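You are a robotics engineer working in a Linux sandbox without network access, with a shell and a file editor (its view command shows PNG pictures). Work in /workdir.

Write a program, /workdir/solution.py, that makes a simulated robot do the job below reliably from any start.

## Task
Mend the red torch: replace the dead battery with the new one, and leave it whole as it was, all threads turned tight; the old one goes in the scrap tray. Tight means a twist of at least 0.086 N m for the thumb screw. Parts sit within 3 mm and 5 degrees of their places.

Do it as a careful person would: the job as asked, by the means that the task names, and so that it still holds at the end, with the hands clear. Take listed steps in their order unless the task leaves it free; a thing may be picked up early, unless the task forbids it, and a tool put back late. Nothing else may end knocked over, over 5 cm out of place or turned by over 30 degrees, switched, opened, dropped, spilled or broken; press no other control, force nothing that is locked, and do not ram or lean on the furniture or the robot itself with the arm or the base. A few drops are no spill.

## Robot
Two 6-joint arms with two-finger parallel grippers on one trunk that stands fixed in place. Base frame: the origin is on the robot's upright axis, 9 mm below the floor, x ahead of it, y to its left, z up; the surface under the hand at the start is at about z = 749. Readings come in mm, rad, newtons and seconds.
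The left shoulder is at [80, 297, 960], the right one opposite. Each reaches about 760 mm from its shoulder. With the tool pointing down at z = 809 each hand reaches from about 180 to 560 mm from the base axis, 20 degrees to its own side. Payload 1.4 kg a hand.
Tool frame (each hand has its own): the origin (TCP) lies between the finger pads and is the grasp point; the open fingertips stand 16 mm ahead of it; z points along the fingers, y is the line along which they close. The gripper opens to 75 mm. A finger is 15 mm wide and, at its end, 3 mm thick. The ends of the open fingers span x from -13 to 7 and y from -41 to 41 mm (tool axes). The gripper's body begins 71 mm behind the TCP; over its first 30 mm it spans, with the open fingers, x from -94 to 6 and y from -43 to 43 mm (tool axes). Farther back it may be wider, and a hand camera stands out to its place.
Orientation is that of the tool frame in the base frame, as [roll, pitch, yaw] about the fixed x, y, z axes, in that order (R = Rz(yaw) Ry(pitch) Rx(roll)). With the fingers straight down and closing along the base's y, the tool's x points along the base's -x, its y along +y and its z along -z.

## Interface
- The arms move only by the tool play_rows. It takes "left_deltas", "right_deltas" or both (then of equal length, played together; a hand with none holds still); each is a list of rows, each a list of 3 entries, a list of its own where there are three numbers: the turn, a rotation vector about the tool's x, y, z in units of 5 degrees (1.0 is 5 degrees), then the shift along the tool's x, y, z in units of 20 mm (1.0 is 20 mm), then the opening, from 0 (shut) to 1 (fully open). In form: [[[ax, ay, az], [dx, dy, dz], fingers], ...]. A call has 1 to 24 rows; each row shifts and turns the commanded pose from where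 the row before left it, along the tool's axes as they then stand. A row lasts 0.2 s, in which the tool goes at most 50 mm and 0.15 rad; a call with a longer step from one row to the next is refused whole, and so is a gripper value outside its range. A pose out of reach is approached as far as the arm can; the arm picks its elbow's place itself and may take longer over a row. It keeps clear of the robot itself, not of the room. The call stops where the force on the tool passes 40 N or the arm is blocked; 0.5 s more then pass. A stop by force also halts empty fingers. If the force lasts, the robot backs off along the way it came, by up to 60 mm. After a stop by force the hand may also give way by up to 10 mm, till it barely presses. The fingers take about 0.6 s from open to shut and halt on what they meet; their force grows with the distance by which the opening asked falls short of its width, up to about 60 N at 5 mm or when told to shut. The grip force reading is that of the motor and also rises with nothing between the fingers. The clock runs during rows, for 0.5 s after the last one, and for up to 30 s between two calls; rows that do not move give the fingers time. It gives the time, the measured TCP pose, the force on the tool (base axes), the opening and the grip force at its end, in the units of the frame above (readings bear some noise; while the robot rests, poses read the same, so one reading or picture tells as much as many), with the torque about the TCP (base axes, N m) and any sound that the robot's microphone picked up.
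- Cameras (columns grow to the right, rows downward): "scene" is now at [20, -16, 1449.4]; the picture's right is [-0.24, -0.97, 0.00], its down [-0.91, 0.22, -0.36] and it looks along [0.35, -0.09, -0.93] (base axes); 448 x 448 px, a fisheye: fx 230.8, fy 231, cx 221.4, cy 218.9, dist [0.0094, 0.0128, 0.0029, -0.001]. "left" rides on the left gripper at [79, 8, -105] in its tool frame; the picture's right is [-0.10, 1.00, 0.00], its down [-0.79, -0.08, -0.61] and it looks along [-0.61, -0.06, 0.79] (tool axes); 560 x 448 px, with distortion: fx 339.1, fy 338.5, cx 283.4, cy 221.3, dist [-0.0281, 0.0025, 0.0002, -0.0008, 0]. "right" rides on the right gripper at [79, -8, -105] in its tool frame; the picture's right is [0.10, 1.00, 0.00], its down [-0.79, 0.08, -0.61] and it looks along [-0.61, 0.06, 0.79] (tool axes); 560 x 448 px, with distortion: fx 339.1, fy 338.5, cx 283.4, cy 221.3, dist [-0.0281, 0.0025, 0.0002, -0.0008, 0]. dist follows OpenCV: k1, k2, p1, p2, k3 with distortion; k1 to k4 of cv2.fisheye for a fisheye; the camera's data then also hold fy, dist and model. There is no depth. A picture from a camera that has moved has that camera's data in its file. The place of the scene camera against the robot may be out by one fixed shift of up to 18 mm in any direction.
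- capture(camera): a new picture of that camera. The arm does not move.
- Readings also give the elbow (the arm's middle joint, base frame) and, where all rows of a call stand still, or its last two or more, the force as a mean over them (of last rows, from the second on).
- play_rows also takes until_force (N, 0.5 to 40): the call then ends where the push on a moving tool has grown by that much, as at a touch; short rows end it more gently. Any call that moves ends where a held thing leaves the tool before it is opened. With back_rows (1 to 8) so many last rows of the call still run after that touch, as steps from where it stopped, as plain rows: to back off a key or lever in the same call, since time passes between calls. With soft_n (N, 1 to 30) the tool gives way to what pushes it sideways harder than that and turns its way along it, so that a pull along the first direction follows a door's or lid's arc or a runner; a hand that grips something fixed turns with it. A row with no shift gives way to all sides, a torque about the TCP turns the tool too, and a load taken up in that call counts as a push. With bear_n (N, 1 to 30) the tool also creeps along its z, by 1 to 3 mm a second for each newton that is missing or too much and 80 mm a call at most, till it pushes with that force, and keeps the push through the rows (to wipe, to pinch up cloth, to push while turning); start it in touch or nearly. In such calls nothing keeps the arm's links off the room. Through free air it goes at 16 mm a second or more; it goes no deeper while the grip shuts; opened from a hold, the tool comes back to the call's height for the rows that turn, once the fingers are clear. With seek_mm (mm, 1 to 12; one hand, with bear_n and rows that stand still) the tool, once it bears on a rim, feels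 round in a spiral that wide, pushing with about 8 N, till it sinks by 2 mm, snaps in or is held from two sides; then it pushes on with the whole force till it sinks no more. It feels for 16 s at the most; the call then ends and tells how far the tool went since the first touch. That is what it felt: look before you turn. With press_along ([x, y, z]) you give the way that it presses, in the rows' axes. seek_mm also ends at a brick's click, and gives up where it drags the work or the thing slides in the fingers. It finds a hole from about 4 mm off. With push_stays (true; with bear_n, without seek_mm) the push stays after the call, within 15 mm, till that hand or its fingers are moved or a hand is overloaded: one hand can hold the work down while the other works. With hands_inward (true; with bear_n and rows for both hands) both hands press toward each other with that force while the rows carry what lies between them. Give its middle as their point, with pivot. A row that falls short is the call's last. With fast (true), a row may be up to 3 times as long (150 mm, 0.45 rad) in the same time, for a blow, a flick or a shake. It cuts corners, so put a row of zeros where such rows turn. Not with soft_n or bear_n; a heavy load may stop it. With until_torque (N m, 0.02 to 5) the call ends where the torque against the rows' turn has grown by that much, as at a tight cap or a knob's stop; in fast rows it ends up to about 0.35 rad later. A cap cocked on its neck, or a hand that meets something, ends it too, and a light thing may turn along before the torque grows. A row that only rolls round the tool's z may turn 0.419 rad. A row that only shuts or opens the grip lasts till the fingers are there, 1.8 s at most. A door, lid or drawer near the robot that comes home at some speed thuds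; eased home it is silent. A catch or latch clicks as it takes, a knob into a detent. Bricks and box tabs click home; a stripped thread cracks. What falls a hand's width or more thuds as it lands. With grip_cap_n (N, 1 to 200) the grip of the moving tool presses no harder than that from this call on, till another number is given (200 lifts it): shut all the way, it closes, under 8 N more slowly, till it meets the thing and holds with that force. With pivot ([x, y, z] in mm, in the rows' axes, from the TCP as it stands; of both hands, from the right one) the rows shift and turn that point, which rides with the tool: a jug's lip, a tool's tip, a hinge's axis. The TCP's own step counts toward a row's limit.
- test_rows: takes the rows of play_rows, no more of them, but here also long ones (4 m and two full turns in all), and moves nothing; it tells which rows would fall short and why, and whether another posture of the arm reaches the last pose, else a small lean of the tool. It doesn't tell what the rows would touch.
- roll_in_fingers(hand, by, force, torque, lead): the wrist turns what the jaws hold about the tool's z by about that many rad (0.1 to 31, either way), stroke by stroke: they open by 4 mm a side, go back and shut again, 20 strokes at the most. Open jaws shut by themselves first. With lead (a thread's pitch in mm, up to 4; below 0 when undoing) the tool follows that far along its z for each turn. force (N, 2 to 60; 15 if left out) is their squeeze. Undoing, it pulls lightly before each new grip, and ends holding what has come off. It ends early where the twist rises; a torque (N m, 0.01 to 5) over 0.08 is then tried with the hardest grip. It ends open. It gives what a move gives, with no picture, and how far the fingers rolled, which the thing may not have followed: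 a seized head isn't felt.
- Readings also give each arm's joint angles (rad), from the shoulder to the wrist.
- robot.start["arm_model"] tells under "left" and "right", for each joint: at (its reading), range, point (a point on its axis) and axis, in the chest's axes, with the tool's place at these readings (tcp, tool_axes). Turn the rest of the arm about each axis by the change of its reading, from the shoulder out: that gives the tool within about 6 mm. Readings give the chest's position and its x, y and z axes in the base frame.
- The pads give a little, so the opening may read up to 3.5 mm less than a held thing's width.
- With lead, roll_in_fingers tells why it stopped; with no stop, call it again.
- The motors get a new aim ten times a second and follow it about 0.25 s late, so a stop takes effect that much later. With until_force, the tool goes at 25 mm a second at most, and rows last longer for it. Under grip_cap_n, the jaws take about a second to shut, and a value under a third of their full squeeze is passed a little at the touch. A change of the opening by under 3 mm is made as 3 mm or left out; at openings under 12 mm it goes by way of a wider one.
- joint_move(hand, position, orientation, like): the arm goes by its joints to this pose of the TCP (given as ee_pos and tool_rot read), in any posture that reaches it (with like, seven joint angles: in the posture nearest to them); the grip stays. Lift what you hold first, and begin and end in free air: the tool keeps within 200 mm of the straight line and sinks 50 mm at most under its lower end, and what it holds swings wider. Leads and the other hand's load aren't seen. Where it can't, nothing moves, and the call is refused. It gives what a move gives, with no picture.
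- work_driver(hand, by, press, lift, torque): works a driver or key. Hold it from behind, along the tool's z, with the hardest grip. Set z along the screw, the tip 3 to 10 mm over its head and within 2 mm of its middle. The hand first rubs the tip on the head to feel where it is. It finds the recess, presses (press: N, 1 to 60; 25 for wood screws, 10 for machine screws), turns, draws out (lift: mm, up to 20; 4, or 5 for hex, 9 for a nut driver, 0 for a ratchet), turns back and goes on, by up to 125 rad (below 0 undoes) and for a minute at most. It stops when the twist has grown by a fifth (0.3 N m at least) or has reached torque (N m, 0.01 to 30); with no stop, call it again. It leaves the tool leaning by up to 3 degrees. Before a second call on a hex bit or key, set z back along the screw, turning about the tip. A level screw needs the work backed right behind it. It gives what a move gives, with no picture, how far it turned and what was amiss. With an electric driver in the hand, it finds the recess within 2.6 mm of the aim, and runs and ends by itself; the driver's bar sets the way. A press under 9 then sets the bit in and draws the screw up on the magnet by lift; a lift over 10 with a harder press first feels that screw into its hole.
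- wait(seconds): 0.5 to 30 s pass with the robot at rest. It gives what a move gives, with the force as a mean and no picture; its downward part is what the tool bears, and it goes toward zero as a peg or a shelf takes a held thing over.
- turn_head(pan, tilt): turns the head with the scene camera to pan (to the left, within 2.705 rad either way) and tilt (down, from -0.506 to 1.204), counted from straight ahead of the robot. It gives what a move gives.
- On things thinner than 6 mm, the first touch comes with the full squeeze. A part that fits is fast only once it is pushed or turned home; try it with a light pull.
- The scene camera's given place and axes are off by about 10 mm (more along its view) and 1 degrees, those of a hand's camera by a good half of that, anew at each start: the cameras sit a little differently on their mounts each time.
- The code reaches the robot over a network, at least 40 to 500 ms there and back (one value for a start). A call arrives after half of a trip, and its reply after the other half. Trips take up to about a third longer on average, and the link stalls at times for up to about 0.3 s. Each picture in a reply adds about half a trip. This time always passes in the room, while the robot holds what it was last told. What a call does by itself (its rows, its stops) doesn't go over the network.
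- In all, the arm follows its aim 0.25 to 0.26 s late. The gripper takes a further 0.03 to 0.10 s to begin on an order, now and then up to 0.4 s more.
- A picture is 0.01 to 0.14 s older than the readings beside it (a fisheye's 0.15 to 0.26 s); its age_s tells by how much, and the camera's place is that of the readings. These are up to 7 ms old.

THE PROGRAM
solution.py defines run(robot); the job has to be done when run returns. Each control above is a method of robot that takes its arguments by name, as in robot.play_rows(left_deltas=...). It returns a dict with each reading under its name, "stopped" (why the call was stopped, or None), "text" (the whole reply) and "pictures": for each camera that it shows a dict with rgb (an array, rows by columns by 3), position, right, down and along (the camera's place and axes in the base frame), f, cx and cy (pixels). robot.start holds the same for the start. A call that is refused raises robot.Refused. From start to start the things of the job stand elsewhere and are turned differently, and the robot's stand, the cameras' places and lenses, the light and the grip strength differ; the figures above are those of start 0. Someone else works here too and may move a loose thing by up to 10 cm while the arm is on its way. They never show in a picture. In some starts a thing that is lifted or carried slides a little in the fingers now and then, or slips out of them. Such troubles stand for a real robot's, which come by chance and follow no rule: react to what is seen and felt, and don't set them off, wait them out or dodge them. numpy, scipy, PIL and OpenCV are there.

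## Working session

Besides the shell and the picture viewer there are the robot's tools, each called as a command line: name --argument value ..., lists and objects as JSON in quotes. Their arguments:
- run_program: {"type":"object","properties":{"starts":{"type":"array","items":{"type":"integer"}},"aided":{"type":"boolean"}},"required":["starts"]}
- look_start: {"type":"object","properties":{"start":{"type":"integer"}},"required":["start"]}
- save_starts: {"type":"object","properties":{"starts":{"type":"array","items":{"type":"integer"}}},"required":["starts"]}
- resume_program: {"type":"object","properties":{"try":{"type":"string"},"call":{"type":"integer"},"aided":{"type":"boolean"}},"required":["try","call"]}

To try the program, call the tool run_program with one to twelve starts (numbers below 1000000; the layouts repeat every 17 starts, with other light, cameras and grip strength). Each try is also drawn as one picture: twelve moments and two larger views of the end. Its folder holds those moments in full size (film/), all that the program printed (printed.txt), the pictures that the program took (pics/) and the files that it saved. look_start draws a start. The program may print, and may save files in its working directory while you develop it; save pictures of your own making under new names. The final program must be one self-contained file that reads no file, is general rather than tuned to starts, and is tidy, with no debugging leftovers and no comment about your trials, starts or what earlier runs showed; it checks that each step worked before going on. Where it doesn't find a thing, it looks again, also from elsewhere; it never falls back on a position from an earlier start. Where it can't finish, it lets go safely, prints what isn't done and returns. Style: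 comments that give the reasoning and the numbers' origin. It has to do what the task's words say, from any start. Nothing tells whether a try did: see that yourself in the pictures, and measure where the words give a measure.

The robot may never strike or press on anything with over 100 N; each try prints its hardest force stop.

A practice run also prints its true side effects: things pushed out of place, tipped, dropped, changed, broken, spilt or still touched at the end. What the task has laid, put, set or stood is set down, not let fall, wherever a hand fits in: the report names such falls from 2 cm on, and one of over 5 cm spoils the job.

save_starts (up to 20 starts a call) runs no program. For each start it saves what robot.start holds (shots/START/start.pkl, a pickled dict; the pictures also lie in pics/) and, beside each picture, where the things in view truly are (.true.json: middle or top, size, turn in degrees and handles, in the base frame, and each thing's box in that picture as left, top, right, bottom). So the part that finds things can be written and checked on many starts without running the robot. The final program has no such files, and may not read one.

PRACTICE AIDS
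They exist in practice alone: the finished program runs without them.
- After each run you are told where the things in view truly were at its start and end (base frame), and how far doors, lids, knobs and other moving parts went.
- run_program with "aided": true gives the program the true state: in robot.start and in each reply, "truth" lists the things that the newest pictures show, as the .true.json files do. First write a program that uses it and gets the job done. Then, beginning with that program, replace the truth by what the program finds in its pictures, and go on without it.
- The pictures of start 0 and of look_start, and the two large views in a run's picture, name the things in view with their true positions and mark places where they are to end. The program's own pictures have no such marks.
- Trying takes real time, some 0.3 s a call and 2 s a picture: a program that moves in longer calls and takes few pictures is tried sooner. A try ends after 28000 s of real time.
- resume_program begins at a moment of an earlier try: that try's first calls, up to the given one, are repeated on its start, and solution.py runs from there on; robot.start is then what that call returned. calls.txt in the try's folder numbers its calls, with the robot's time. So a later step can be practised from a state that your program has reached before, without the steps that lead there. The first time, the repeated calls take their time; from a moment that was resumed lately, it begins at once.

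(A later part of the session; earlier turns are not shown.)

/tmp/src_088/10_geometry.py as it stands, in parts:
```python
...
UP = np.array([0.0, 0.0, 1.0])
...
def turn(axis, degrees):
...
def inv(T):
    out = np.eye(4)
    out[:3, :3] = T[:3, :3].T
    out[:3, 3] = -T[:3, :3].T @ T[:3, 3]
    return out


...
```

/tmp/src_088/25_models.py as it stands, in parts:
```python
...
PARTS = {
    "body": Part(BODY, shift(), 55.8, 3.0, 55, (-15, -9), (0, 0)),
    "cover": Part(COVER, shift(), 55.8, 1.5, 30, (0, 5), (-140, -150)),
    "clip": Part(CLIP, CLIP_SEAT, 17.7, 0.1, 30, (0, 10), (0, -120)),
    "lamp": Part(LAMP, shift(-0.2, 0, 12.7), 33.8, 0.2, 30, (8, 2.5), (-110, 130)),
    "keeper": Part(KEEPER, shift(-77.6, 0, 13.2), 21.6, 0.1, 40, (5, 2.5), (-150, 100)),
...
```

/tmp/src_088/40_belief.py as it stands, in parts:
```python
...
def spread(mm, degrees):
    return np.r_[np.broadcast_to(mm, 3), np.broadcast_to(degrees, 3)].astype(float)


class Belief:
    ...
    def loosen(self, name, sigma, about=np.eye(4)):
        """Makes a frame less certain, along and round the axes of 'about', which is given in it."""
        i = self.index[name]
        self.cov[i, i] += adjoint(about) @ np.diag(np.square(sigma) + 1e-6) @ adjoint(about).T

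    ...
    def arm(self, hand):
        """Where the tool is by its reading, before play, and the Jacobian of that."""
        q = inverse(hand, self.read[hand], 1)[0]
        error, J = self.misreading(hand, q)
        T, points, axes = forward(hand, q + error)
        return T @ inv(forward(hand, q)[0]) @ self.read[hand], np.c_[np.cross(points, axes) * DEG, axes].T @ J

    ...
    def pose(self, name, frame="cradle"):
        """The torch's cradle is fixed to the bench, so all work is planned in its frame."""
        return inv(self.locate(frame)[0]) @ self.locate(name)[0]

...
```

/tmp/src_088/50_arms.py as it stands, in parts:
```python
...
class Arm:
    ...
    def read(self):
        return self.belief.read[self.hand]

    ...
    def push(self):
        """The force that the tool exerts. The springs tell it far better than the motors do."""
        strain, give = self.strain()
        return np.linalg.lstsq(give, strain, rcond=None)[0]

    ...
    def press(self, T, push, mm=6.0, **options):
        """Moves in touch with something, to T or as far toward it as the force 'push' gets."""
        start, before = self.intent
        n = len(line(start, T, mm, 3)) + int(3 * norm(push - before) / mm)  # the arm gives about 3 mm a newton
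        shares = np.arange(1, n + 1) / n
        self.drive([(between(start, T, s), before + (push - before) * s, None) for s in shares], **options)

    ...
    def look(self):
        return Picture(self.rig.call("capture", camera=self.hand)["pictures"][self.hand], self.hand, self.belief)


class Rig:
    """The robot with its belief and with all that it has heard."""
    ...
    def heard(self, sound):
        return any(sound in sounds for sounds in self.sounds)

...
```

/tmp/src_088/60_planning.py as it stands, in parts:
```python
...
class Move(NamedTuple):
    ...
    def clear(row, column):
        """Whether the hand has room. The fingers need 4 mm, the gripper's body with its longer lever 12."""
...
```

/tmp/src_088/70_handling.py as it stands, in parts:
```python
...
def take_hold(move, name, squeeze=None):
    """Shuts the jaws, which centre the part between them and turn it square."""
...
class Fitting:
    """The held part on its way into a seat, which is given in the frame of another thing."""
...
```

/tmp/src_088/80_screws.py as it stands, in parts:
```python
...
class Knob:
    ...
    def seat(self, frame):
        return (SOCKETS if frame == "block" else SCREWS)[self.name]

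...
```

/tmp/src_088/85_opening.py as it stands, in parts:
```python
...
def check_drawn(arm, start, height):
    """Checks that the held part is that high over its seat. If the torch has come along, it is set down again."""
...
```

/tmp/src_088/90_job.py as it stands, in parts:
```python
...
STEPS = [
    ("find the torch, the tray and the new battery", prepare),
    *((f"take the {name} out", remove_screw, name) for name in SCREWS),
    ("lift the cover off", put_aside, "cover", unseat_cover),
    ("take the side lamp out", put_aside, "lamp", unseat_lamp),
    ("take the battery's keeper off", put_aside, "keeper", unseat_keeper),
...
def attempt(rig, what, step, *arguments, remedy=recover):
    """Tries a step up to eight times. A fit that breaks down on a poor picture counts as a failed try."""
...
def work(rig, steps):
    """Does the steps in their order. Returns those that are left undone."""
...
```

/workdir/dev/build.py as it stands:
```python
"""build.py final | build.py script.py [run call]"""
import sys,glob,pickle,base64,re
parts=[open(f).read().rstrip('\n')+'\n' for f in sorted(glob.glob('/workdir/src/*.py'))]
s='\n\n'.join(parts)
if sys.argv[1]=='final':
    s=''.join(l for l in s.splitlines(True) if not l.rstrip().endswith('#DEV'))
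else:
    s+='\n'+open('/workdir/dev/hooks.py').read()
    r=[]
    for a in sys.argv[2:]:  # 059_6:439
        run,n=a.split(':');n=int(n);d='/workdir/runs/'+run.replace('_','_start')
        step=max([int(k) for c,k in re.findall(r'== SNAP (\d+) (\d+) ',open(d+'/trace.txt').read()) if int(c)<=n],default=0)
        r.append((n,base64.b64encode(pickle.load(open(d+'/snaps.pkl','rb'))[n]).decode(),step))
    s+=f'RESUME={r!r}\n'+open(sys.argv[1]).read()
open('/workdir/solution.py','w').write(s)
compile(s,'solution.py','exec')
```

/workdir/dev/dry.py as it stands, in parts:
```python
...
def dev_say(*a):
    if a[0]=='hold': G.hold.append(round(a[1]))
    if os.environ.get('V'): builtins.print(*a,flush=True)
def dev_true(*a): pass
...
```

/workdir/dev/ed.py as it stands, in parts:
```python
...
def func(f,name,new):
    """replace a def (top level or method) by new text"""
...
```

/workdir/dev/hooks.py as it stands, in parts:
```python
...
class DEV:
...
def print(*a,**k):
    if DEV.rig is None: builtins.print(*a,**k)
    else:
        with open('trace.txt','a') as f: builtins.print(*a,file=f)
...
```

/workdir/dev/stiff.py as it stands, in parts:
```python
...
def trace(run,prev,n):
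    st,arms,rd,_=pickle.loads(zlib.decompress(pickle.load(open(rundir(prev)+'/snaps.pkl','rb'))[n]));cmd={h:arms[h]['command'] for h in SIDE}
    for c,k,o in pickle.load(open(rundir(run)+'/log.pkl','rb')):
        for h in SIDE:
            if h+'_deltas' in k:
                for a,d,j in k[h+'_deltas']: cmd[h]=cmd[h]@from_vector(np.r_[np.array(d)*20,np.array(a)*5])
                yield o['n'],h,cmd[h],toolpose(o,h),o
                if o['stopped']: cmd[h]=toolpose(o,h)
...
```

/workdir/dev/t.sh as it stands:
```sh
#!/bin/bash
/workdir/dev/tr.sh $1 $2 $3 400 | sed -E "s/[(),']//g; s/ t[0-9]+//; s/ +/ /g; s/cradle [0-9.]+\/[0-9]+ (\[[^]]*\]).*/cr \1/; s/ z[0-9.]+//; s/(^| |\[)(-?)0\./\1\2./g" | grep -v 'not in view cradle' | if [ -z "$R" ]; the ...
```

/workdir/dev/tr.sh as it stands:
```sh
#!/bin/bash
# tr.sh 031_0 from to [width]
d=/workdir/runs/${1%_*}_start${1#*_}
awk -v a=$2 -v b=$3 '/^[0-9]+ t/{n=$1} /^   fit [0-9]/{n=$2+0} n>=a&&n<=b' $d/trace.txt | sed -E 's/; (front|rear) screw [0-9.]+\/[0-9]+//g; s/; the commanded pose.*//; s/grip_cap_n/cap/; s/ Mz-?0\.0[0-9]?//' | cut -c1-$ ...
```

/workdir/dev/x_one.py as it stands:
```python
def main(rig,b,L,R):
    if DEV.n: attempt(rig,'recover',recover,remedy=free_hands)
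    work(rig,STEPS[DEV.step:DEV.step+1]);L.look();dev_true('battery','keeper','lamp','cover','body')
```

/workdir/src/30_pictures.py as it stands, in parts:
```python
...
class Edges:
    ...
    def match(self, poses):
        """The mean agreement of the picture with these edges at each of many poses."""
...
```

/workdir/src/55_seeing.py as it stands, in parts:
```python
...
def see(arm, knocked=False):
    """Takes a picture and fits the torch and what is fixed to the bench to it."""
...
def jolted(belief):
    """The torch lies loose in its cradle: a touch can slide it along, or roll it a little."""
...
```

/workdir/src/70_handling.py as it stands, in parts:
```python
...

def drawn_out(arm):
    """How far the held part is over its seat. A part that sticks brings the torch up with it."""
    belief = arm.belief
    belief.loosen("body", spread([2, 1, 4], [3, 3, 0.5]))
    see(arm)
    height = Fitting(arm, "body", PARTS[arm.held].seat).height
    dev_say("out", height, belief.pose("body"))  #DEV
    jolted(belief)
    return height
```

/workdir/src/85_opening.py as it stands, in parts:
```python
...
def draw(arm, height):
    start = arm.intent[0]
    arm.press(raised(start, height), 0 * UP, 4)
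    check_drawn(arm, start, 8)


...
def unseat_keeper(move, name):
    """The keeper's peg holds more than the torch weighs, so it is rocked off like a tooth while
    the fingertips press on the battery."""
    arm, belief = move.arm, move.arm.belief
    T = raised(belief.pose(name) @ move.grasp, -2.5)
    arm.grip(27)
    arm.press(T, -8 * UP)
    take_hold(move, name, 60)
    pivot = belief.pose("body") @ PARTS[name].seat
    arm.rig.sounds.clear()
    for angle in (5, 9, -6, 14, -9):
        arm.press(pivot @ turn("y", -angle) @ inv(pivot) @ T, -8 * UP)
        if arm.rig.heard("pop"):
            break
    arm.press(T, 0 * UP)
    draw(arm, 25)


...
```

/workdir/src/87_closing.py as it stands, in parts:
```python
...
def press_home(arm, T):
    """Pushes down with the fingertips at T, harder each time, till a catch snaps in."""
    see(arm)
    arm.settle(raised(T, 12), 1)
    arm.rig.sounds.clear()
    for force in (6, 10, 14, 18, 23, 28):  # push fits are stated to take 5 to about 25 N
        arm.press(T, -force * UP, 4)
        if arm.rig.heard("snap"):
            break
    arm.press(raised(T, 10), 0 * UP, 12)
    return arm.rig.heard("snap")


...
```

View /tmp/s653.png

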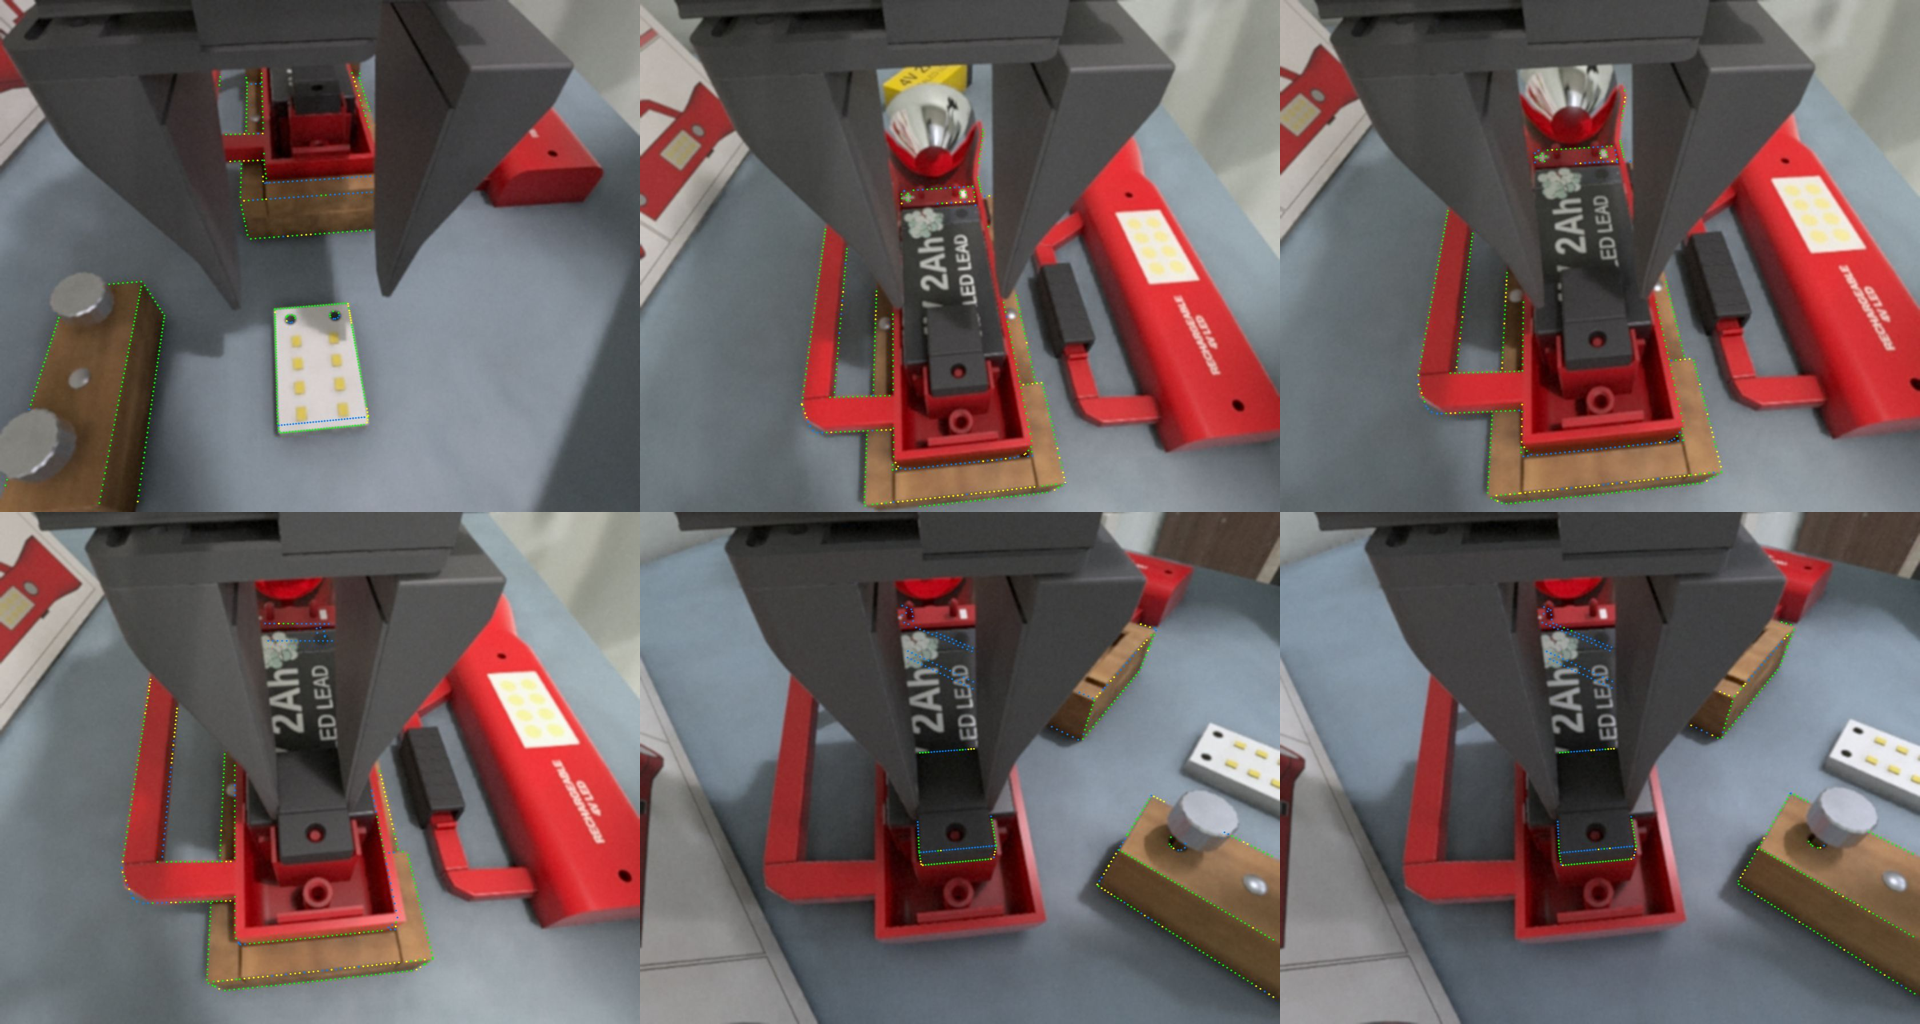

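```bash
cd /workdir && cat > /tmp/k6.py <<'E'
import glob,re,collections,numpy as np
D=collections.defaultdict(list)
for f in sorted(glob.glob('/workdir/runs/0[6-9]*/trace.txt')):
    run=f.split('/')[3].replace('start','');L=open(f,errors='ignore').read().split('\n');step=0;last=None;calls=[]
    for l in L:
        if m:=re.match(r'== SNAP \d+ (\d+) ',l): step=int(m[1]);calls=[]
        if m:=re.match(r'\s*(\d+) ([LR])\d+ .*push\[([^\]]*)\]',l): last=[float(x) for x in m[3].split()];calls.append(l)
        if m:=re.match(r' *> out ([-\d.]+) \[?(.*?)\]?$',l):
            k=[i for i,c in enumerate(calls) if 'cap=' in c];c=calls[k[-1]+1:] if k else calls
            D[step+1].append((run,float(m[1]),last[2],float(m[2].split()[2]),[i for i,x in enumerate(c) if 'pop' in x],len(c)))
for s in sorted(D):
    if len(D[s])<20: continue
    a=np.array([d[1:4] for d in D[s]]);print('step',s,len(a))
    for k,n in enumerate(('out','push','bodyz')): print('  ',n,np.round(np.percentile(a[:,k],[0,1,3,10,50,90,97,99,100]),1))
    if s in(4,5,6,7): print('  low',[d[:4] for d in sorted(D[s],key=lambda d:d[1])[:4]],'heavy',[d[:4] for d in sorted(D[s],key=lambda d:-d[2])[:4]])
    else: print('  ',sorted([d[1:4] for d in D[s] if 6<d[1]<13]), 'heavy&out',sorted([d[1:4] for d in D[s] if d[1]>11 and d[2]>1]))
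print(collections.Counter((tuple(d[4]),d[5]) for d in D[6]))
E
python3 /tmp/k6.py; dev/t.sh 090_645 438 456 160 | grep -av " cr \| body "; dev/t.sh 090_654 320 334 160| grep -av " cr \| body "
```

```text
438 L2 tip[-186.5 95.0 42.3] push[-.0 .0 -.4] o40.0 g0 
 fit 439l .94 front screw .94/74 [.0 .0 .1 .2 -.1 -.0]
440 L1 tip[-185.5 94.8 39.8] push[-.1 .1 .3] o40.0 g0 
441 L1 tip[-183.8 95.4 39.4] push[-.1 .0 .7] o40.0 g0 
442 L2 cap=50 tip[-184.3 96.0 39.3] push[.0 -.1 .4] o16.6 g41 
443 L7 tip[-183.4 96.4 68.6] push[-2.4 -2.1 11.7] o0.5 g0 {stopped: stopped in row 5 left hand: the held thing left the tool
Trying to put the front screw back: the left arm stopped in row 5 left hand: the held thing left the tool
 > at play < drive < press < fit_screw
== SNAP 443 trouble 930 s
444 L2 tip[-183.5 96.5 68.6] push[.0 -.2 -.7] o8.8 g0 
445 L3 tip[-183.0 96.9 118.6] push[-.2 -.1 .1] o8.8 g0 
446 Ljoint_move tip[-183.0 96.8 118.6] push[-.1 -.1 .1] o8.8 g0 
447 Rjoint_move tip[240.2 -519.1 225.0] push[-.1 .2 -.1] o74.9 g0 
448 L4 tip[-210.3 76.0 135.4] push[-.0 -.0 1.1] o74.9 g0 
 spot front screw .69 [-109 261 10 -30 l90]
 spot front screw .88 [-243 221 10 88 l92]
 fit 449l .64 front screw .64/57 [.2 -.2 -2.4 -.0 -.4 -.0]
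Trying to put the front screw back: no hand can take the front screw from where it is to where it has to go.
 > at plan < plan < plan_or_drag < reach_for < fetch < set_right < recover
== SNAP 449 trouble 948 s
450 Ljoint_move tip[-210.1 75.6 136.2] push[-.0 -.0 .7] o74.9 g0 
451 Rjoint_move tip[240.1 -519.1 225.0] push[.1 .2 -1.2] o74.9 g0 
452 L7 tip[-260.5 192.9 136.2] push[.1 -.2 .0] o74.9 g0 
 fit: not in view body
 spot front screw .61 [-220 112 8 92 l90]
 spot front screw .94 [-186 99 3 21 l5]
 fit 453l .96 front screw .96/61 [2.1 -1.4 -2.8 -.4 -.9 .3]
 > slid 5.48
 > front screw left 15 -90.43 117.57
454 L11 tip[-184.2 93.8 61.0] push[.1 -.1 .2] o40.0 g0 
 fit 455l 1.00 front screw 1.00/64 [-1.3 -.3 2.6 -1.7 .6 -.2]
456 L2 tip[-185.2 96.0 41.8] push[.2 .3 -.5] o40.0 g0 
320 L2 tip[103.7 116.9 17.5] push[-.1 .1 1.1] o46.2 g0 
 fit 321l .91 keeper .91/133 [-.1 1.3 .9 -.1 -.5 -.5]
322 L1 tip[103.7 117.3 22.6] push[.0 -.1 -.1] o46.2 g0 
323 L2 tip[104.5 119.1 12.1] push[.2 -.3 -1.0] o46.2 g0 
324 L1 tip[107.7 117.6 13.5] push[.1 -.2 -1.3] o46.2 g0 
325 L1 tip[103.9 118.2 9.2] push[.1 -.1 -.1] o46.2 g0 
326 L1 tip[105.3 116.5 9.5] push[.0 -.0 -.0] o46.2 g0 
327 L2 cap=40 tip[106.6 116.5 11.9] push[-.1 .0 -.7] o0.0 g4 
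328 L2 tip[107.6 116.6 11.3] push[-.2 .1 -.6] o46.4 g0 
Trying to snap the keeper on: the jaws didnt get hold of the keeper.
 > at take_hold < fetch < bring_in < lay_in < fit_keeper
== SNAP 328 trouble 581 s
329 L2 tip[104.0 115.1 6.9] push[-.3 .4 .8] o54.4 g0 
330 L3 tip[105.6 115.1 56.1] push[-.1 .1 .1] o54.4 g0 
331 Ljoint_move tip[101.3 113.2 56.9] push[-.1 .1 .5] o54.4 g0 
332 Rjoint_move tip[255.2 -307.3 225.2] push[-.0 .2 -.2] o74.6 g0 
333 L10 tip[59.5 97.6 130.8] push[-.2 -.2 .9] o75.0 g0 
 spot keeper 1.03 [102 113 -1 89 l0]
 fit 334l 1.00 keeper 1.00/81 [-.2 .5 -.4 .0 .0 .0]
 true battery keeper 101.5 113.9 5.0 yaw 90 tilt 0 0 11
 > slid 6.15
 > plan keeper left 0 0 0 0 0 10 -71 -0 0Traceback (most recent call last):
  File "/tmp/k6.py", line 10, in <module>
    D[step+1].append((run,float(m[1]),last[2],float(m[2].split()[2]),[i for i,x in enumerate(c) if 'pop' in x],len(c)))
                                      ~~~~^^^
TypeError: 'NoneType' object is not subscriptable
```

```bash
cd /workdir; grep -a -B4 " out " runs/090_start652/trace.txt | sed -n 1,200p | grep -a -B4 -A1 "pop" | head -12 | cut -c1-220; grep -a " out " runs/090_start652/trace.txt | head -3 | cut -c1-200; cat dev/t.sh
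```

```text
== SNAP 214 3 rear screw out (466 s)
--
221 t320 L1  tip[11.2 0.2 44.3] r[0.1 7.9 0.0] push[0.2 -0.1 0.1] Mz-0.04 o66.2 g0 
222 t322 L2 grip_cap_n=30 tip[9.3 -1.0 42.0] r[-0.0 7.5 -0.2] push[0.1 0.1 0.7] Mz-0.02 o55.8 g29 
223 t325 L12  tip[11.1 0.2 91.5] r[0.1 8.3 -0.3] push[-0.0 0.1 -0.4] Mz0.03 o55.8 g29 {'heard': 'pop'}
   fit 224l 0.78 z1.8 cradle 0.00/0 [-0.3 0.4 -0.0 0.0 0.0 0.0]; block 0.00/0; body 0.78/101
--
   fit 253l 0.82 z0.8 cradle 0.89/88 [0.3 -0.2 0.2 -0.0 -0.1 -0.0]; block 0.76/17; body 0.77/83
   fit 253l 0.99 z0.7 lamp 0.99/185 [0.8 -0.4 -0.6 0.4 -1.0 -0.2]
== SNAP 253 5 side lamp out (518 s)
--
264 t365 L6  tip[-63.0 -0.5 52.0] r[-0.1 -6.2 -0.3] push[0.2 0.2 -8.0] Mz-0.04 o20.9 g58 {'heard': 'pop'}
   > out 3.86 10.3 -0.5 41.5 -0.4 0.1 -0.7
   > out 15.26 10.5 -0.3 40.8 -0.2 0.1 -0.0
== SNAP 142 2 front screw out (320 s)
#!/bin/bash
/workdir/dev/tr.sh $1 $2 $3 400 | sed -E "s/[(),']//g; s/ t[0-9]+//; s/ +/ /g; s/cradle [0-9.]+\/[0-9]+ (\[[^]]*\]).*/cr \1/; s/ z[0-9.]+//; s/(^| |\[)(-?)0\./\1\2./g" | grep -v 'not in view cradle' | if [ -z "$R" ]; then sed -E "s/ r\[[^]]*\]//"; else cat; fi | cut -c1-${4:-120}
```

```bash
cd /workdir && sed -i 's/(\\d+) (\[LR\])\\d+ /(\\d+) t\\d+ ([LR])\\d+ /' /tmp/k6.py && python3 /tmp/k6.py
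```

```text
step 2 166
   out [ 2.4  2.5  2.7  3.2 16.7 19.6 21.2 22.  22.8]
   push [-0.6 -0.4 -0.4 -0.2  0.4  3.9  4.3  4.4  4.8]
   bodyz [39.  39.3 39.4 39.6 40.6 42.1 42.6 43.1 43.7]
   [(6.43, 2.6, 40.5)] heavy&out [(14.9, 1.2, 40.6)]
step 3 117
   out [ 1.2  2.8 14.  15.3 17.2 19.1 19.8 20.2 20.8]
   push [-1.4 -1.3 -0.9 -0.5  0.1  0.6  1.2  3.7  4.3]
   bodyz [38.2 38.2 38.5 38.9 39.4 40.1 41.  41.7 42.6]
   [] heavy&out [(15.2, 1.4, 39.8)]
step 4 112
   out [39.3 39.4 40.3 42.4 45.6 48.  49.3 52.1 52.8]
   push [-1.8 -1.3 -1.1 -0.8 -0.2  0.2  0.4  0.6  0.6]
   bodyz [36.1 36.9 37.6 39.3 41.1 43.  43.9 44.3 45.4]
  low [('079_407', 39.3, -0.2, 44.0), ('073_312', 39.32, 0.2, 43.2), ('064_110', 39.97, 0.2, 43.1), ('086_608', 40.19, 0.6, 41.3)] heavy [('072_183', 42.92, 0.6, 40.7), ('086_608', 40.19, 0.6, 41.3), ('090_647', 44.98, 0.5, 41.8), ('064_111', 42.62, 0.4, 43.3)]
step 5 114
   out [18.9 20.5 20.9 22.  23.9 26.1 27.2 28.7 29.8]
   push [-1.3 -1.  -0.7 -0.4  0.3  0.7  1.   1.1  1.3]
   bodyz [39.3 39.3 39.4 39.6 39.9 40.3 40.4 40.5 40.5]
  low [('090_652', 18.88, 0.8, 40.0), ('088_614', 20.45, 0.5, 40.0), ('071_220', 20.73, 0.7, 40.0), ('088_625', 20.77, 0.9, 39.7)] heavy [('072_220', 21.48, 1.3, 39.8), ('073_308', 23.14, 1.1, 39.9), ('079_409', 22.41, 1.1, 40.0), ('064_118', 21.0, 1.0, 39.9)]
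step 6 114
   out [ 9.3 23.4 24.4 25.  26.  27.3 28.  28.8 28.9]
   push [-1.  -0.8 -0.6 -0.4  0.2  0.7  1.1  1.3  4.8]
   bodyz [39.7 39.7 39.7 39.9 40.2 40.5 40.6 40.8 52.9]
  low [('090_653', 9.34, 4.8, 52.9), ('079_404', 23.37, 1.1, 40.1), ('064_118', 23.71, 1.3, 40.6), ('082_541', 24.23, 1.0, 39.9)] heavy [('090_653', 9.34, 4.8, 52.9), ('064_118', 23.71, 1.3, 40.6), ('068_118', 24.99, 1.2, 40.3), ('079_404', 23.37, 1.1, 40.1)]
step 7 106
   out [41.7 42.1 42.4 42.9 44.1 45.4 45.7 45.9 46.3]
   push [-2.4 -1.4 -1.1 -0.6  0.2  1.1  1.6  2.2  3.8]
   bodyz [38.9 39.  39.1 39.3 39.7 40.2 40.4 40.7 40.8]
  low [('068_107', 41.7, 0.8, 40.0), ('088_627', 42.09, 0.3, 40.4), ('064_114', 42.31, -0.1, 39.7), ('072_220', 42.38, 0.6, 39.5)] heavy [('072_109', 42.41, 3.8, 39.5), ('063_13', 44.06, 2.2, 40.0), ('072_184', 45.39, 1.8, 39.4), ('079_409', 44.17, 1.6, 40.1)]
Counter({((8,), 11): 47, ((9,), 12): 21, ((7,), 10): 17, ((10,), 13): 10, ((11,), 14): 9, ((6,), 14): 3, ((5,), 13): 2, ((13,), 16): 1, ((6,), 9): 1, ((5, 8), 11): 1, ((12,), 15): 1, ((), 13): 1})
```

```bash
cd /workdir && sed -i "s/if 'cap=' in c\]/if 'cap_n=' in c]/" /tmp/k6.py && echo "print([(d[0],d[4]) for d in D[6] if d[4] and d[4][0]>0])" >> /tmp/k6.py && python3 /tmp/k6.py | tail -2; R=1 dev/t.sh 090_653 211 221 200; sed -n 1,67p src/15_kinematics.py | grep -n "STIFF\|FRICTION" ; grep -a -B9 -A2 "pop" runs/090_start652/trace.txt | grep -a "^26[0-9]" | cut -c1-170
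```

```text
Counter({((2,), 5): 76, ((1,), 4): 24, ((0,), 3): 7, ((), 7): 6, ((4,), 7): 1})
[('063_0', [1]), ('063_1', [1]), ('063_11', [2]), ('063_13', [2]), ('063_14', [1]), ('064_104', [2]), ('064_106', [1]), ('064_107', [2]), ('064_109', [2]), ('064_110', [1]), ('064_111', [2]), ('064_114', [2]), ('064_118', [2]), ('068_104', [2]), ('068_106', [1]), ('068_107', [2]), ('068_109', [2]), ('068_111', [2]), ('068_118', [2]), ('068_170', [2]), ('068_180', [2]), ('068_220', [2]), ('070_1', [1]), ('070_109', [2]), ('070_176', [2]), ('070_184', [2]), ('070_5', [2]), ('070_8', [2]), ('071_220', [2]), ('072_1', [2]), ('072_109', [2]), ('072_172', [1]), ('072_177', [2]), ('072_183', [2]), ('072_184', [2]), ('072_220', [2]), ('072_8', [2]), ('073_300', [2]), ('073_301', [2]), ('073_303', [2]), ('073_304', [2]), ('073_306', [2]), ('073_308', [2]), ('073_309', [1]), ('073_310', [2]), ('073_311', [1]), ('073_312', [2]), ('073_313', [2]), ('079_400', [1]), ('079_402', [2]), ('079_404', [2]), ('079_405', [1]), ('079_407', [1]), ('079_408', [2]), ('079_409', [1]), ('079_411', [1]), ('079_415', [2]), ('082_522', [2]), ('082_523', [2]), ('082_524', [2]), ('082_525', [2]), ('082_526', [1]), ('082_529', [2]), ('082_531', [1]), ('082_534', [1]), ('082_536', [2]), ('082_539', [2]), ('082_541', [1]), ('082_542', [2]), ('086_600', [1]), ('086_601', [2]), ('086_602', [2]), ('086_603', [2]), ('086_604', [1]), ('086_606', [2]), ('086_607', [2]), ('086_608', [2]), ('086_609', [2]), ('086_610', [2]), ('086_611', [2]), ('088_612', [2]), ('088_614', [4]), ('088_615', [2]), ('088_616', [2]), ('088_621', [2]), ('088_624', [2]), ('088_625', [2]), ('088_626', [2]), ('088_627', [2]), ('088_628', [2]), ('088_643', [1]), ('090_645', [2]), ('090_646', [2]), ('090_647', [2]), ('090_648', [2]), ('090_649', [1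]), ('090_650', [1]), ('090_651', [2]), ('090_652', [2]), ('090_654', [2]), ('090_655', [2])]
211 L2 tip[-71.2 .3 55.4] r[.5 .2 -.1] push[-.1 .1 .1] o32.1 g0 
212 L2 tip[-72.2 -.5 54.6] r[.4 -.2 -.2] push[.1 .2 .4] o27.2 g0 
213 L5 tip[-71.6 .8 50.9] r[.2 -.2 .3] push[.0 -.2 -6.9] o27.2 g0 
214 L2 cap=60 tip[-71.8 .7 51.0] r[.3 -.2 .0] push[.0 -.0 -7.0] o21.0 g57 
215 L2 tip[-73.9 .2 53.8] r[.2 4.2 .4] push[.5 -.3 -8.4] o21.0 g57 
216 L2 tip[-76.6 .5 55.9] r[.5 7.9 .3] push[.9 -.3 -9.8] o21.0 g57 
217 L6 tip[-72.1 -1.0 50.9] r[.1 -6.0 .0] push[-.0 .0 -7.1] o21.0 g57 
218 L7 tip[-79.0 -.1 57.4] r[-.1 12.1 .5] push[1.9 -.4 -11.5] o21.0 g57 
219 L8 tip[-72.2 .1 51.3] r[.3 -8.9 -.1] push[-.1 .1 -7.4] Mz-0.15 o21.0 g57 
220 L8 tip[-76.4 .1 57.1] r[.2 -1.5 .1] push[1.1 -.1 -2.4] o21.0 g57 
221 L7 tip[-78.7 -.5 68.1] r[.2 -2.3 -.1] push[1.1 .1 4.8] o21.0 g57 
10:STIFFNESS = np.array([80, 80, 80, 10, 10, 10]) * DEG  # N m per degree, measured under known loads
11:FRICTION = np.array([0.1, 0.27, 0.15, 0.12, 0.16, 0.17])  # degrees by which a joint stops short
260 t360 L5  tip[-63.1 0.3 50.5] r[-0.1 -0.1 -0.2] push[0.0 0.1 -7.1] Mz-0.01 o27.0 g0 
261 t362 L2 grip_cap_n=60 tip[-63.0 0.7 50.7] r[-0.0 -0.1 -0.2] push[0.1 0.1 -7.2] Mz-0.05 o20.9 g58 
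262 t363 L2  tip[-64.8 0.2 53.2] r[-0.1 4.3 0.1] push[0.4 -0.1 -8.2] Mz-0.03 o20.9 g58 
263 t364 L2  tip[-67.0 0.5 56.0] r[0.1 7.8 -0.2] push[1.0 0.1 -9.6] Mz0.03 o20.9 g58 
264 t365 L6  tip[-63.0 -0.5 52.0] r[-0.1 -6.2 -0.3] push[0.2 0.2 -8.0] Mz-0.04 o20.9 g58 {'heard': 'pop'}
265 t367 L7  tip[-63.4 1.3 53.5] r[0.0 -0.2 0.1] push[0.3 -0.1 -0.3] Mz0.04 o20.9 g58 
266 t369 L7  tip[-61.9 2.2 77.7] r[0.0 -0.3 0.1] push[0.5 -0.1 -0.2] Mz0.0 o20.9 g58 
```

```bash
cd /workdir && PYTHONPATH=. python3 - <<'E'
from dev.ed import *
sub('85','    check_drawn(arm, start, 8)\n','    check_drawn(arm, start, 0.6 * height)\n')
sub('85','''    take_hold(move, name, 60)
    pivot = belief.pose("body") @ PARTS[name].seat
    arm.rig.sounds.clear()
    for angle in (5, 9, -6, 14, -9):
        arm.press(pivot @ turn("y", -angle) @ inv(pivot) @ T, -8 * UP)
        if arm.rig.heard("pop"):
            break
''','''    arm.rig.sounds.clear()
    take_hold(move, name, 60)
    pivot = belief.pose("body") @ PARTS[name].seat
    for angle in (5, 9, -6, -10, -14, -18, -22, 14):
        if not arm.rig.heard("pop"):
            arm.press(pivot @ turn("y", -angle) @ inv(pivot) @ T, -8 * UP)
''')
func('70','drawn_out','''
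def drawn_out(arm):
    """How far the held part is over its seat. A part that sticks brings the torch up with it,
    which then hangs on the hand with about 4 N."""
    belief, part = arm.belief, PARTS[arm.held]
    belief.loosen("body", spread([2, 1, 4], [3, 3, 0.5]))
    see(arm)
    height = Fitting(arm, "body", part.seat).height
    dev_say("out", height, belief.pose("body"))  #DEV
    jolted(belief)
    return height if arm.push[2] < 2.8 + part.weight else 0
''')
E
python3 dev/build.py dev/x_one.py 090_653:206
```

```text
(no output)
```

resume_program --try "runs/090_start653" --call 206 --aided true

```text
start 653: the program ran to its end; ended at 339 s after 28 calls; force stops 0; side effects: none; picture: runs/091_start653/film.png
truly, at the start (base frame, mm): new battery middle [569.0, -100.0, 749.0], turned -81.0 degrees; case cover middle [427.0, 72.0, 793.0], turned -45.0 degrees; grip clip middle [436.0, 131.0, 777.0], turned -45.0 degrees; thumb screw middle [345.0, 134.0, 792.0], turned -45.0 degrees; thumb screw middle [445.0, 33.0, 792.0], turned -45.0 degrees; scrap tray top [465.0, -166.0, 738.0], turned -45.0 degrees; torch body middle [427.0, 72.0, 771.0], turned -45.0 degrees; scrap tray middle [465.0, -166.0, 746.0], turned -45.0 degrees; leaflet middle [616.0, 268.0, 867.0], turned -57.0 degrees
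truly, at the end (base frame, mm): new battery middle [569.0, -100.0, 749.0], turned -81.0 degrees; side lamp middle [283.0, 213.0, 738.0], turned -46.0 degrees; case cover middle [334.0, -18.0, 753.0], turned -46.0 degrees; battery keeper middle [425.0, 267.0, 739.0], turned -91.0 degrees; grip clip middle [344.0, 39.0, 745.0], turned -46.0 degrees; thumb screw middle [320.0, 295.0, 760.0], turned -106.0 degrees; thumb screw middle [354.0, 260.0, 760.0], turned -17.0 degrees; dead battery middle [395.0, 84.0, 772.0], turned -45.0 degrees; scrap tray top [465.0, -166.0, 738.0], turned -45.0 degrees; leaflet middle [616.0, 268.0, 867.0], turned -57.0 degrees; torch body middle [428.0, 71.0, 771.0], turned -45.0 degrees; scrap tray middle [465.0, -166.0, 746.0], turned -45.0 degrees; brown mailer tuck flap middle [134.0, 582.0, 735.0], turned to -0.0 degrees (shut 90.0, open 0.0); brown mailer lid middle [79.0, 527.0, 735.0], turned to -0.0 degrees (shut 90.0, open 0.0)
truly, parts that move: brown mailer tuck flap turns from 90 (shut) to 0 (open) degrees: -0 at the start, -0 to -0 on the way, -0 at the end; brown mailer lid turns from 90 (shut) to 0 (open) degrees: -0 at the start, -0 to -0 on the way, -0 at the end; brown mailer back wall turns from 90 (shut) to 0 (open) degrees: -0 at the start, -0 to -0 on the way, -0 at the end; brown mailer left lid wing turns from 90 (shut) to 0 (open) degrees: 0 at the start, 0 to 0 on the way, 0 at the end; brown mailer front wall turns from 90 (shut) to 0 (open) degrees: 0 at the start, 0 to 0 on the way, 0 at the end
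```

```bash
cd /workdir && R=1 dev/t.sh 091_653 206 300 170 | grep -av " cr \| body " | head -70
```

```text
207 L2 tip[-192.4 12.7 49.7] r[.2 -.2 .2] push[.1 -.1 -.2] o55.2 g0 
208 L3 tip[-193.4 13.3 99.5] r[.1 -.3 .2] push[.0 -.1 .3] o55.2 g0 
209 Ljoint_move tip[-193.2 13.0 99.2] r[.1 -.3 .2] push[.0 -.0 .4] o55.2 g0 
210 Rjoint_move tip[258.9 -389.6 223.6] r[25.2 14.9 -.1] push[-.0 .1 .0] o75.0 g0 
 > slid 1.79
 > plan dead battery left 0 36 0 0 0 22 196 -126 0
 > plan new battery right 0 0 0 0 10 20 -32 0 0
 > plan keeper left 0 0 0 0 0 40 -140 150 -45
211 L10 tip[-72.0 1.8 95.5] r[.4 .3 -.0] push[-.3 -.1 .7] o32.1 g0 
213 L2 tip[-72.7 -.0 67.2] r[.5 .2 -.3] push[-.3 .2 .8] o32.1 g0 
215 L1 tip[-72.7 -.1 55.1] r[.5 -.1 .0] push[-.0 -.0 .3] o32.1 g0 
216 L1 tip[-70.4 .3 55.2] r[-.0 .4 .3] push[-.3 -.3 .5] o32.1 g0 
217 L2 tip[-70.9 .2 55.6] r[-.0 .0 .3] push[.1 -.2 -.1] o27.2 g0 
218 L5 tip[-72.6 .7 50.9] r[.4 -.4 .1] push[.1 -.1 -6.9] o27.2 g0 
219 L2 cap=60 tip[-72.6 .6 50.8] r[.3 -.5 .1] push[.2 -.1 -6.9] o21.0 g58 
220 L2 tip[-75.3 .1 53.9] r[.2 4.0 .2] push[.6 -.2 -8.5] o21.0 g57 
221 L2 tip[-77.0 .0 55.0] r[.3 7.3 .2] push[1.1 -.2 -9.6] o21.0 g57 
222 L6 tip[-72.6 -1.0 52.2] r[.2 -6.4 .1] push[.2 -.1 -7.8] o21.0 g57 {heard: pop}
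223 L7 tip[-72.5 .1 53.5] r[.3 -.5 .4] push[.4 -.3 -.3] o21.0 g56 
224 L7 tip[-71.1 .7 77.0] r[.3 -.4 .2] push[.2 -.2 .4] o21.0 g57 
 > out 25.56 1.4 .6 40.3 -.3 -.0 .4
226 L11 tip[-138.9 148.9 17.8] r[-45.0 -.7 -.2] push[.2 -.1 .1] o21.0 g57 
 fit 227l .97 keeper .97/97 [.4 .0 -1.0 -.0 .1 .0]
228 L1 tip[-138.6 147.1 5.6] r[-45.0 -.4 -.3] push[.0 .1 .3] o21.0 g57 
229 L2 tip[-137.9 147.3 -1.3] r[-45.0 -.5 -.0] push[.1 .3 -2.4] o21.0 g57 
230 L1 tip[-138.1 146.9 -.1] r[-44.9 -.6 -.3] push[.2 .3 -1.0] o21.0 g56 
231 L2 tip[-138.8 146.5 -.6] r[-44.9 -.5 -.3] push[.1 .3 -.7] o34.9 g0 
232 L2 tip[-138.1 147.1 44.1] r[-44.9 -.4 -.1] push[-.2 -.1 .2] o35.0 g0 
 fit 233l .96 keeper .96/119 [-1.7 .7 -.2 -.2 1.0 -.6]
== SNAP 233 6 batterys keeper off 308 s
 true new battery 222.0 -6.7 15.0 yaw -36 tilt 0 0 30
 true side lamp -201.5 12.4 4.0 yaw -1 tilt 0 0 9
 true case cover -2.1 -114.9 19.0 yaw -1 tilt 0 0 39
 true battery keeper -139.3 151.0 5.0 yaw -46 tilt 0 0 10
 true dead battery -31.1 .4 38.0 yaw 0 tilt 0 23 53
== SNAP 234 end 309 s
```

```bash
cd /workdir && python3 - <<'E'
import glob,re
for f in sorted(glob.glob('runs/0*/trace.txt')):
    L=[l for l in open(f,errors='ignore').read().split('\n')]
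    C=[(k,l) for k,l in enumerate(L) if re.match(r'\s*\d+ t\d+ [LR]',l)]
    for j,(k,l) in enumerate(C):
        if 'left the tool' in l or (k+3<len(L) and any('slipped out' in x for x in L[k+1:k+3])):
            g=max([i for i in range(j) if 'cap_n' in C[i][1]] or [0]);s=lambda x:re.sub(r' r\[.*?o([\d.]+) g(\d+).*',r' o\1 g\2',re.sub(r'grip_cap_n=','',x))
            print(f.split('/')[1].replace('start',''),'|',s(C[g][1]),'|',s(l),re.findall(r'row \d+',l),[x[10:40] for x in L[k:k+4] if 'Trying' in x])
E
cat > dev/x_stick.py <<'E'
def main(rig,b,L,R):
    attempt(rig,'recover',recover,remedy=free_hands)
    old=Rig.heard;N=[0]
    def heard(self,s):
        N[0]+=1
        return N[0]<=8 or old(self,s)
    Rig.heard=heard
    work(rig,STEPS[DEV.step:DEV.step+1]);L.look();dev_true('battery','keeper','body')
E
python3 dev/build.py dev/x_stick.py 090_653:206
```

```text
030_10 | 69 t234 L23 fast=True 20 tip[-96.2 1.3 69.2] o30.3 g0 | 71 t238 L23 fast=True 20 tip[-88.7 18.2 70.3] o0.0 g31 ['row 10'] []
031_2 | 241 t440 R2 50 tip[13.8 -149.0 19.5] o43.7 g54 | 242 t442 R2  tip[14.5 -143.3 72.4] o0.0 g42 ['row 2'] []
037_10 | 79 t256 L2 60 tip[-98.4 2.6 71.3] o17.0 g51 | 84 t263 L5  tip[-92.1 10.0 68.3] o0.0 g38 ['row 3'] []
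050_8 | 265 t383 L2  tip[-5.2 131.3 62.6] o43.6 g50 | 266 t386 L8  tip[-21.1 27.2 105.9] o0.0 g38 ['row 6'] []
054_5 | 268 t380 L2 50 tip[253.2 112.0 19.6] o43.6 g54 | 269 t382 L3  tip[264.4 115.6 88.4] o0.0 g42 ['row 3'] []
057_8 | 357 t554 R2 50 tip[222.6 -135.9 38.2] o29.4 g50 | 358 t555 R2  tip[223.1 -133.1 73.4] o0.0 g39 ['row 2'] []
059_2 | 230 t352 L2 30 tip[0.8 -0.8 46.0] o55.7 g27 | 234 t362 L24  tip[-147.8 -56.5 86.6] o20.6 g0 ['row 22'] ['lift the cover off: the left a']
059_6 | 315 t530 L2 50 tip[-300.0 47.5 19.9] o43.7 g46 | 317 t532 L24  tip[-299.0 52.5 45.7] o0.0 g37 ['row 1'] ['fit the new battery: the left ']
068_106 | 288 t470 R2 50 tip[211.5 34.1 21.3] o43.5 g53 | 290 t474 R20  tip[173.5 23.6 118.7] o0.0 g41 ['row 3'] ['fit the new battery: the right']
068_118 | 407 t539 L2 30 tip[-0.5 1.1 50.6] o55.7 g27 | 408 t541 L3  tip[3.6 1.4 103.0] o31.6 g0 ['row 3'] ['put the cover back: the left a']
070_184 | 267 t468 R2 50 tip[254.8 44.9 20.2] o45.0 g53 | 273 t478 R24  tip[201.5 15.9 88.9] o0.0 g40 ['row 8'] ['fit the new battery: the right']
070_184 | 372 t643 L2 30 tip[-273.1 171.4 2.2] o33.4 g26 | 374 t648 L15  tip[-104.8 63.7 66.1] o3.0 g0 ['row 9'] ['put the side lamp back: the le']
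070_220 | 240 t358 L2 30 tip[3.7 -0.1 46.0] o55.6 g26 | 241 t361 L12  tip[10.1 8.8 91.8] o46.2 g0 ['row 9'] ['lift the cover off: the left a']
070_8 | 234 t350 L2 50 tip[-32.8 0.5 41.5] o43.6 g50 | 249 t369 L18  tip[17.4 -15.2 107.9] o0.0 g39 ['row 3'] ['put the dead battery in the sc']
070_9 | 223 t348 L2 50 tip[-33.7 0.6 42.2] o43.5 g52 | 239 t376 L16  tip[65.7 -130.6 48.3] o8.2 g0 ['row 16'] ['put the dead battery in the sc']
072_184 | 257 t464 R2 50 tip[257.4 43.3 19.9] o44.8 g52 | 262 t472 R2  tip[264.0 51.7 66.1] o0.0 g41 ['row 2'] ['fit the new battery: the right']
072_220 | 307 t442 L2 50 tip[-30.9 0.9 41.8] o43.8 g50 | 326 t469 L8  tip[51.5 -123.3 49.9] o0.0 g43 ['row 8'] ['put the dead battery in the sc']
073_313 | 226 t406 L2 50 tip[-28.8 0.3 43.1] o43.8 g45 | 242 t436 L22  tip[20.8 -4.7 109.6] o0.0 g30 ['row 3'] ['put the dead battery in the sc']
079_402 | 264 t383 R2 50 tip[168.6 97.7 17.3] o43.7 g47 | 265 t386 R4  tip[168.3 109.3 101.2] o0.0 g27 ['row 4'] ['fit the new battery: the right']
082_523 | 205 t301 L2 30 tip[9.4 -0.5 40.1] o55.8 g29 | 206 t304 L12  tip[12.0 -1.6 92.4] o40.6 g0 ['row 12'] ['lift the cover off: the left a']
082_523 | 484 t657 L2 30 tip[-181.3 -66.7 6.7] o55.8 g30 | 486 t664 L24  tip[7.2 -0.2 102.9] o23.0 g0 ['row 24'] ['put the cover back: the left a']
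082_534 | 282 t433 R2 50 tip[221.9 -3.8 19.3] o44.8 g45 | 287 t439 R3  tip[224.5 6.4 90.2] o14.1 g0 ['row 3'] ['fit the new battery: the right']
082_539 | 165 t307 L2 30 tip[-2.0 0.1 44.8] o55.8 g27 | 166 t308 L12  tip[0.3 1.3 70.7] o38.1 g0 ['row 7'] ['lift the cover off: the left a']
082_542 | 431 t631 L2 30 tip[-180.2 -68.2 5.4] o55.6 g31 | 433 t635 L21  tip[-115.0 -66.1 96.2] o15.8 g0 ['row 6'] ['put the cover back: the left a']
082_542 | 554 t853 L2 50 tip[-182.8 93.5 42.7] o16.5 g52 | 555 t855 L7  tip[-181.9 93.8 69.3] o0.0 g40 ['row 5'] ['put the front screw back: the ']
086_602 | 388 t615 L2 30 tip[7.2 -0.1 43.8] o55.7 g27 | 389 t618 L12  tip[6.1 1.7 81.5] o29.3 g0 ['row 10'] ['put the cover back: the left a']
086_606 | 381 t588 L2 30 tip[-163.3 -89.0 5.5] o55.9 g29 | 383 t592 L23  tip[-105.5 -62.8 90.5] o31.9 g0 ['row 7'] ['put the cover back: the left a']
090_645 | 442 t628 L2 50 tip[-184.3 96.0 39.3] o16.6 g41 | 443 t630 L7  tip[-183.4 96.4 68.6] o0.5 g0 ['row 5'] ['put the front screw back: the ']
```

resume_program --try "runs/090_start653" --call 206 --aided true

```text
start 653: the program ran to its end; ended at 427 s after 106 calls; force stops 0; side effects: none; picture: runs/092_start653/film.png
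truly, at the start (base frame, mm): new battery middle [569.0, -100.0, 749.0], turned -81.0 degrees; case cover middle [427.0, 72.0, 793.0], turned -45.0 degrees; grip clip middle [436.0, 131.0, 777.0], turned -45.0 degrees; thumb screw middle [345.0, 134.0, 792.0], turned -45.0 degrees; thumb screw middle [445.0, 33.0, 792.0], turned -45.0 degrees; scrap tray top [465.0, -166.0, 738.0], turned -45.0 degrees; torch body middle [427.0, 72.0, 771.0], turned -45.0 degrees; scrap tray middle [465.0, -166.0, 746.0], turned -45.0 degrees; leaflet middle [616.0, 268.0, 867.0], turned -57.0 degrees
truly, at the end (base frame, mm): new battery middle [569.0, -100.0, 749.0], turned -81.0 degrees; side lamp middle [283.0, 213.0, 738.0], turned -46.0 degrees; case cover middle [334.0, -18.0, 753.0], turned -46.0 degrees; battery keeper middle [362.0, 120.0, 806.0], turned -42.0 degrees; grip clip middle [344.0, 39.0, 745.0], turned -46.0 degrees; dead battery middle [391.0, 89.0, 781.0], turned -46.0 degrees; scrap tray top [465.0, -166.0, 738.0], turned -45.0 degrees; torch body middle [424.0, 75.0, 777.0], turned -46.0 degrees; leaflet middle [616.0, 268.0, 867.0], turned -57.0 degrees; scrap tray middle [465.0, -166.0, 746.0], turned -45.0 degrees
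truly, parts that move: brown mailer back wall turns from 90 (shut) to 0 (open) degrees: -0 at the start, -0 to -0 on the way, -0 at the end; brown mailer lid turns from 90 (shut) to 0 (open) degrees: -0 at the start, -0 to -0 on the way, -0 at the end; brown mailer tuck flap turns from 90 (shut) to 0 (open) degrees: -0 at the start, -0 to -0 on the way, -0 at the end
226 the keeper sticks
250 the keeper sticks
281 the keeper sticks
312 the keeper sticks
FAILED RuntimeError('too many')
```

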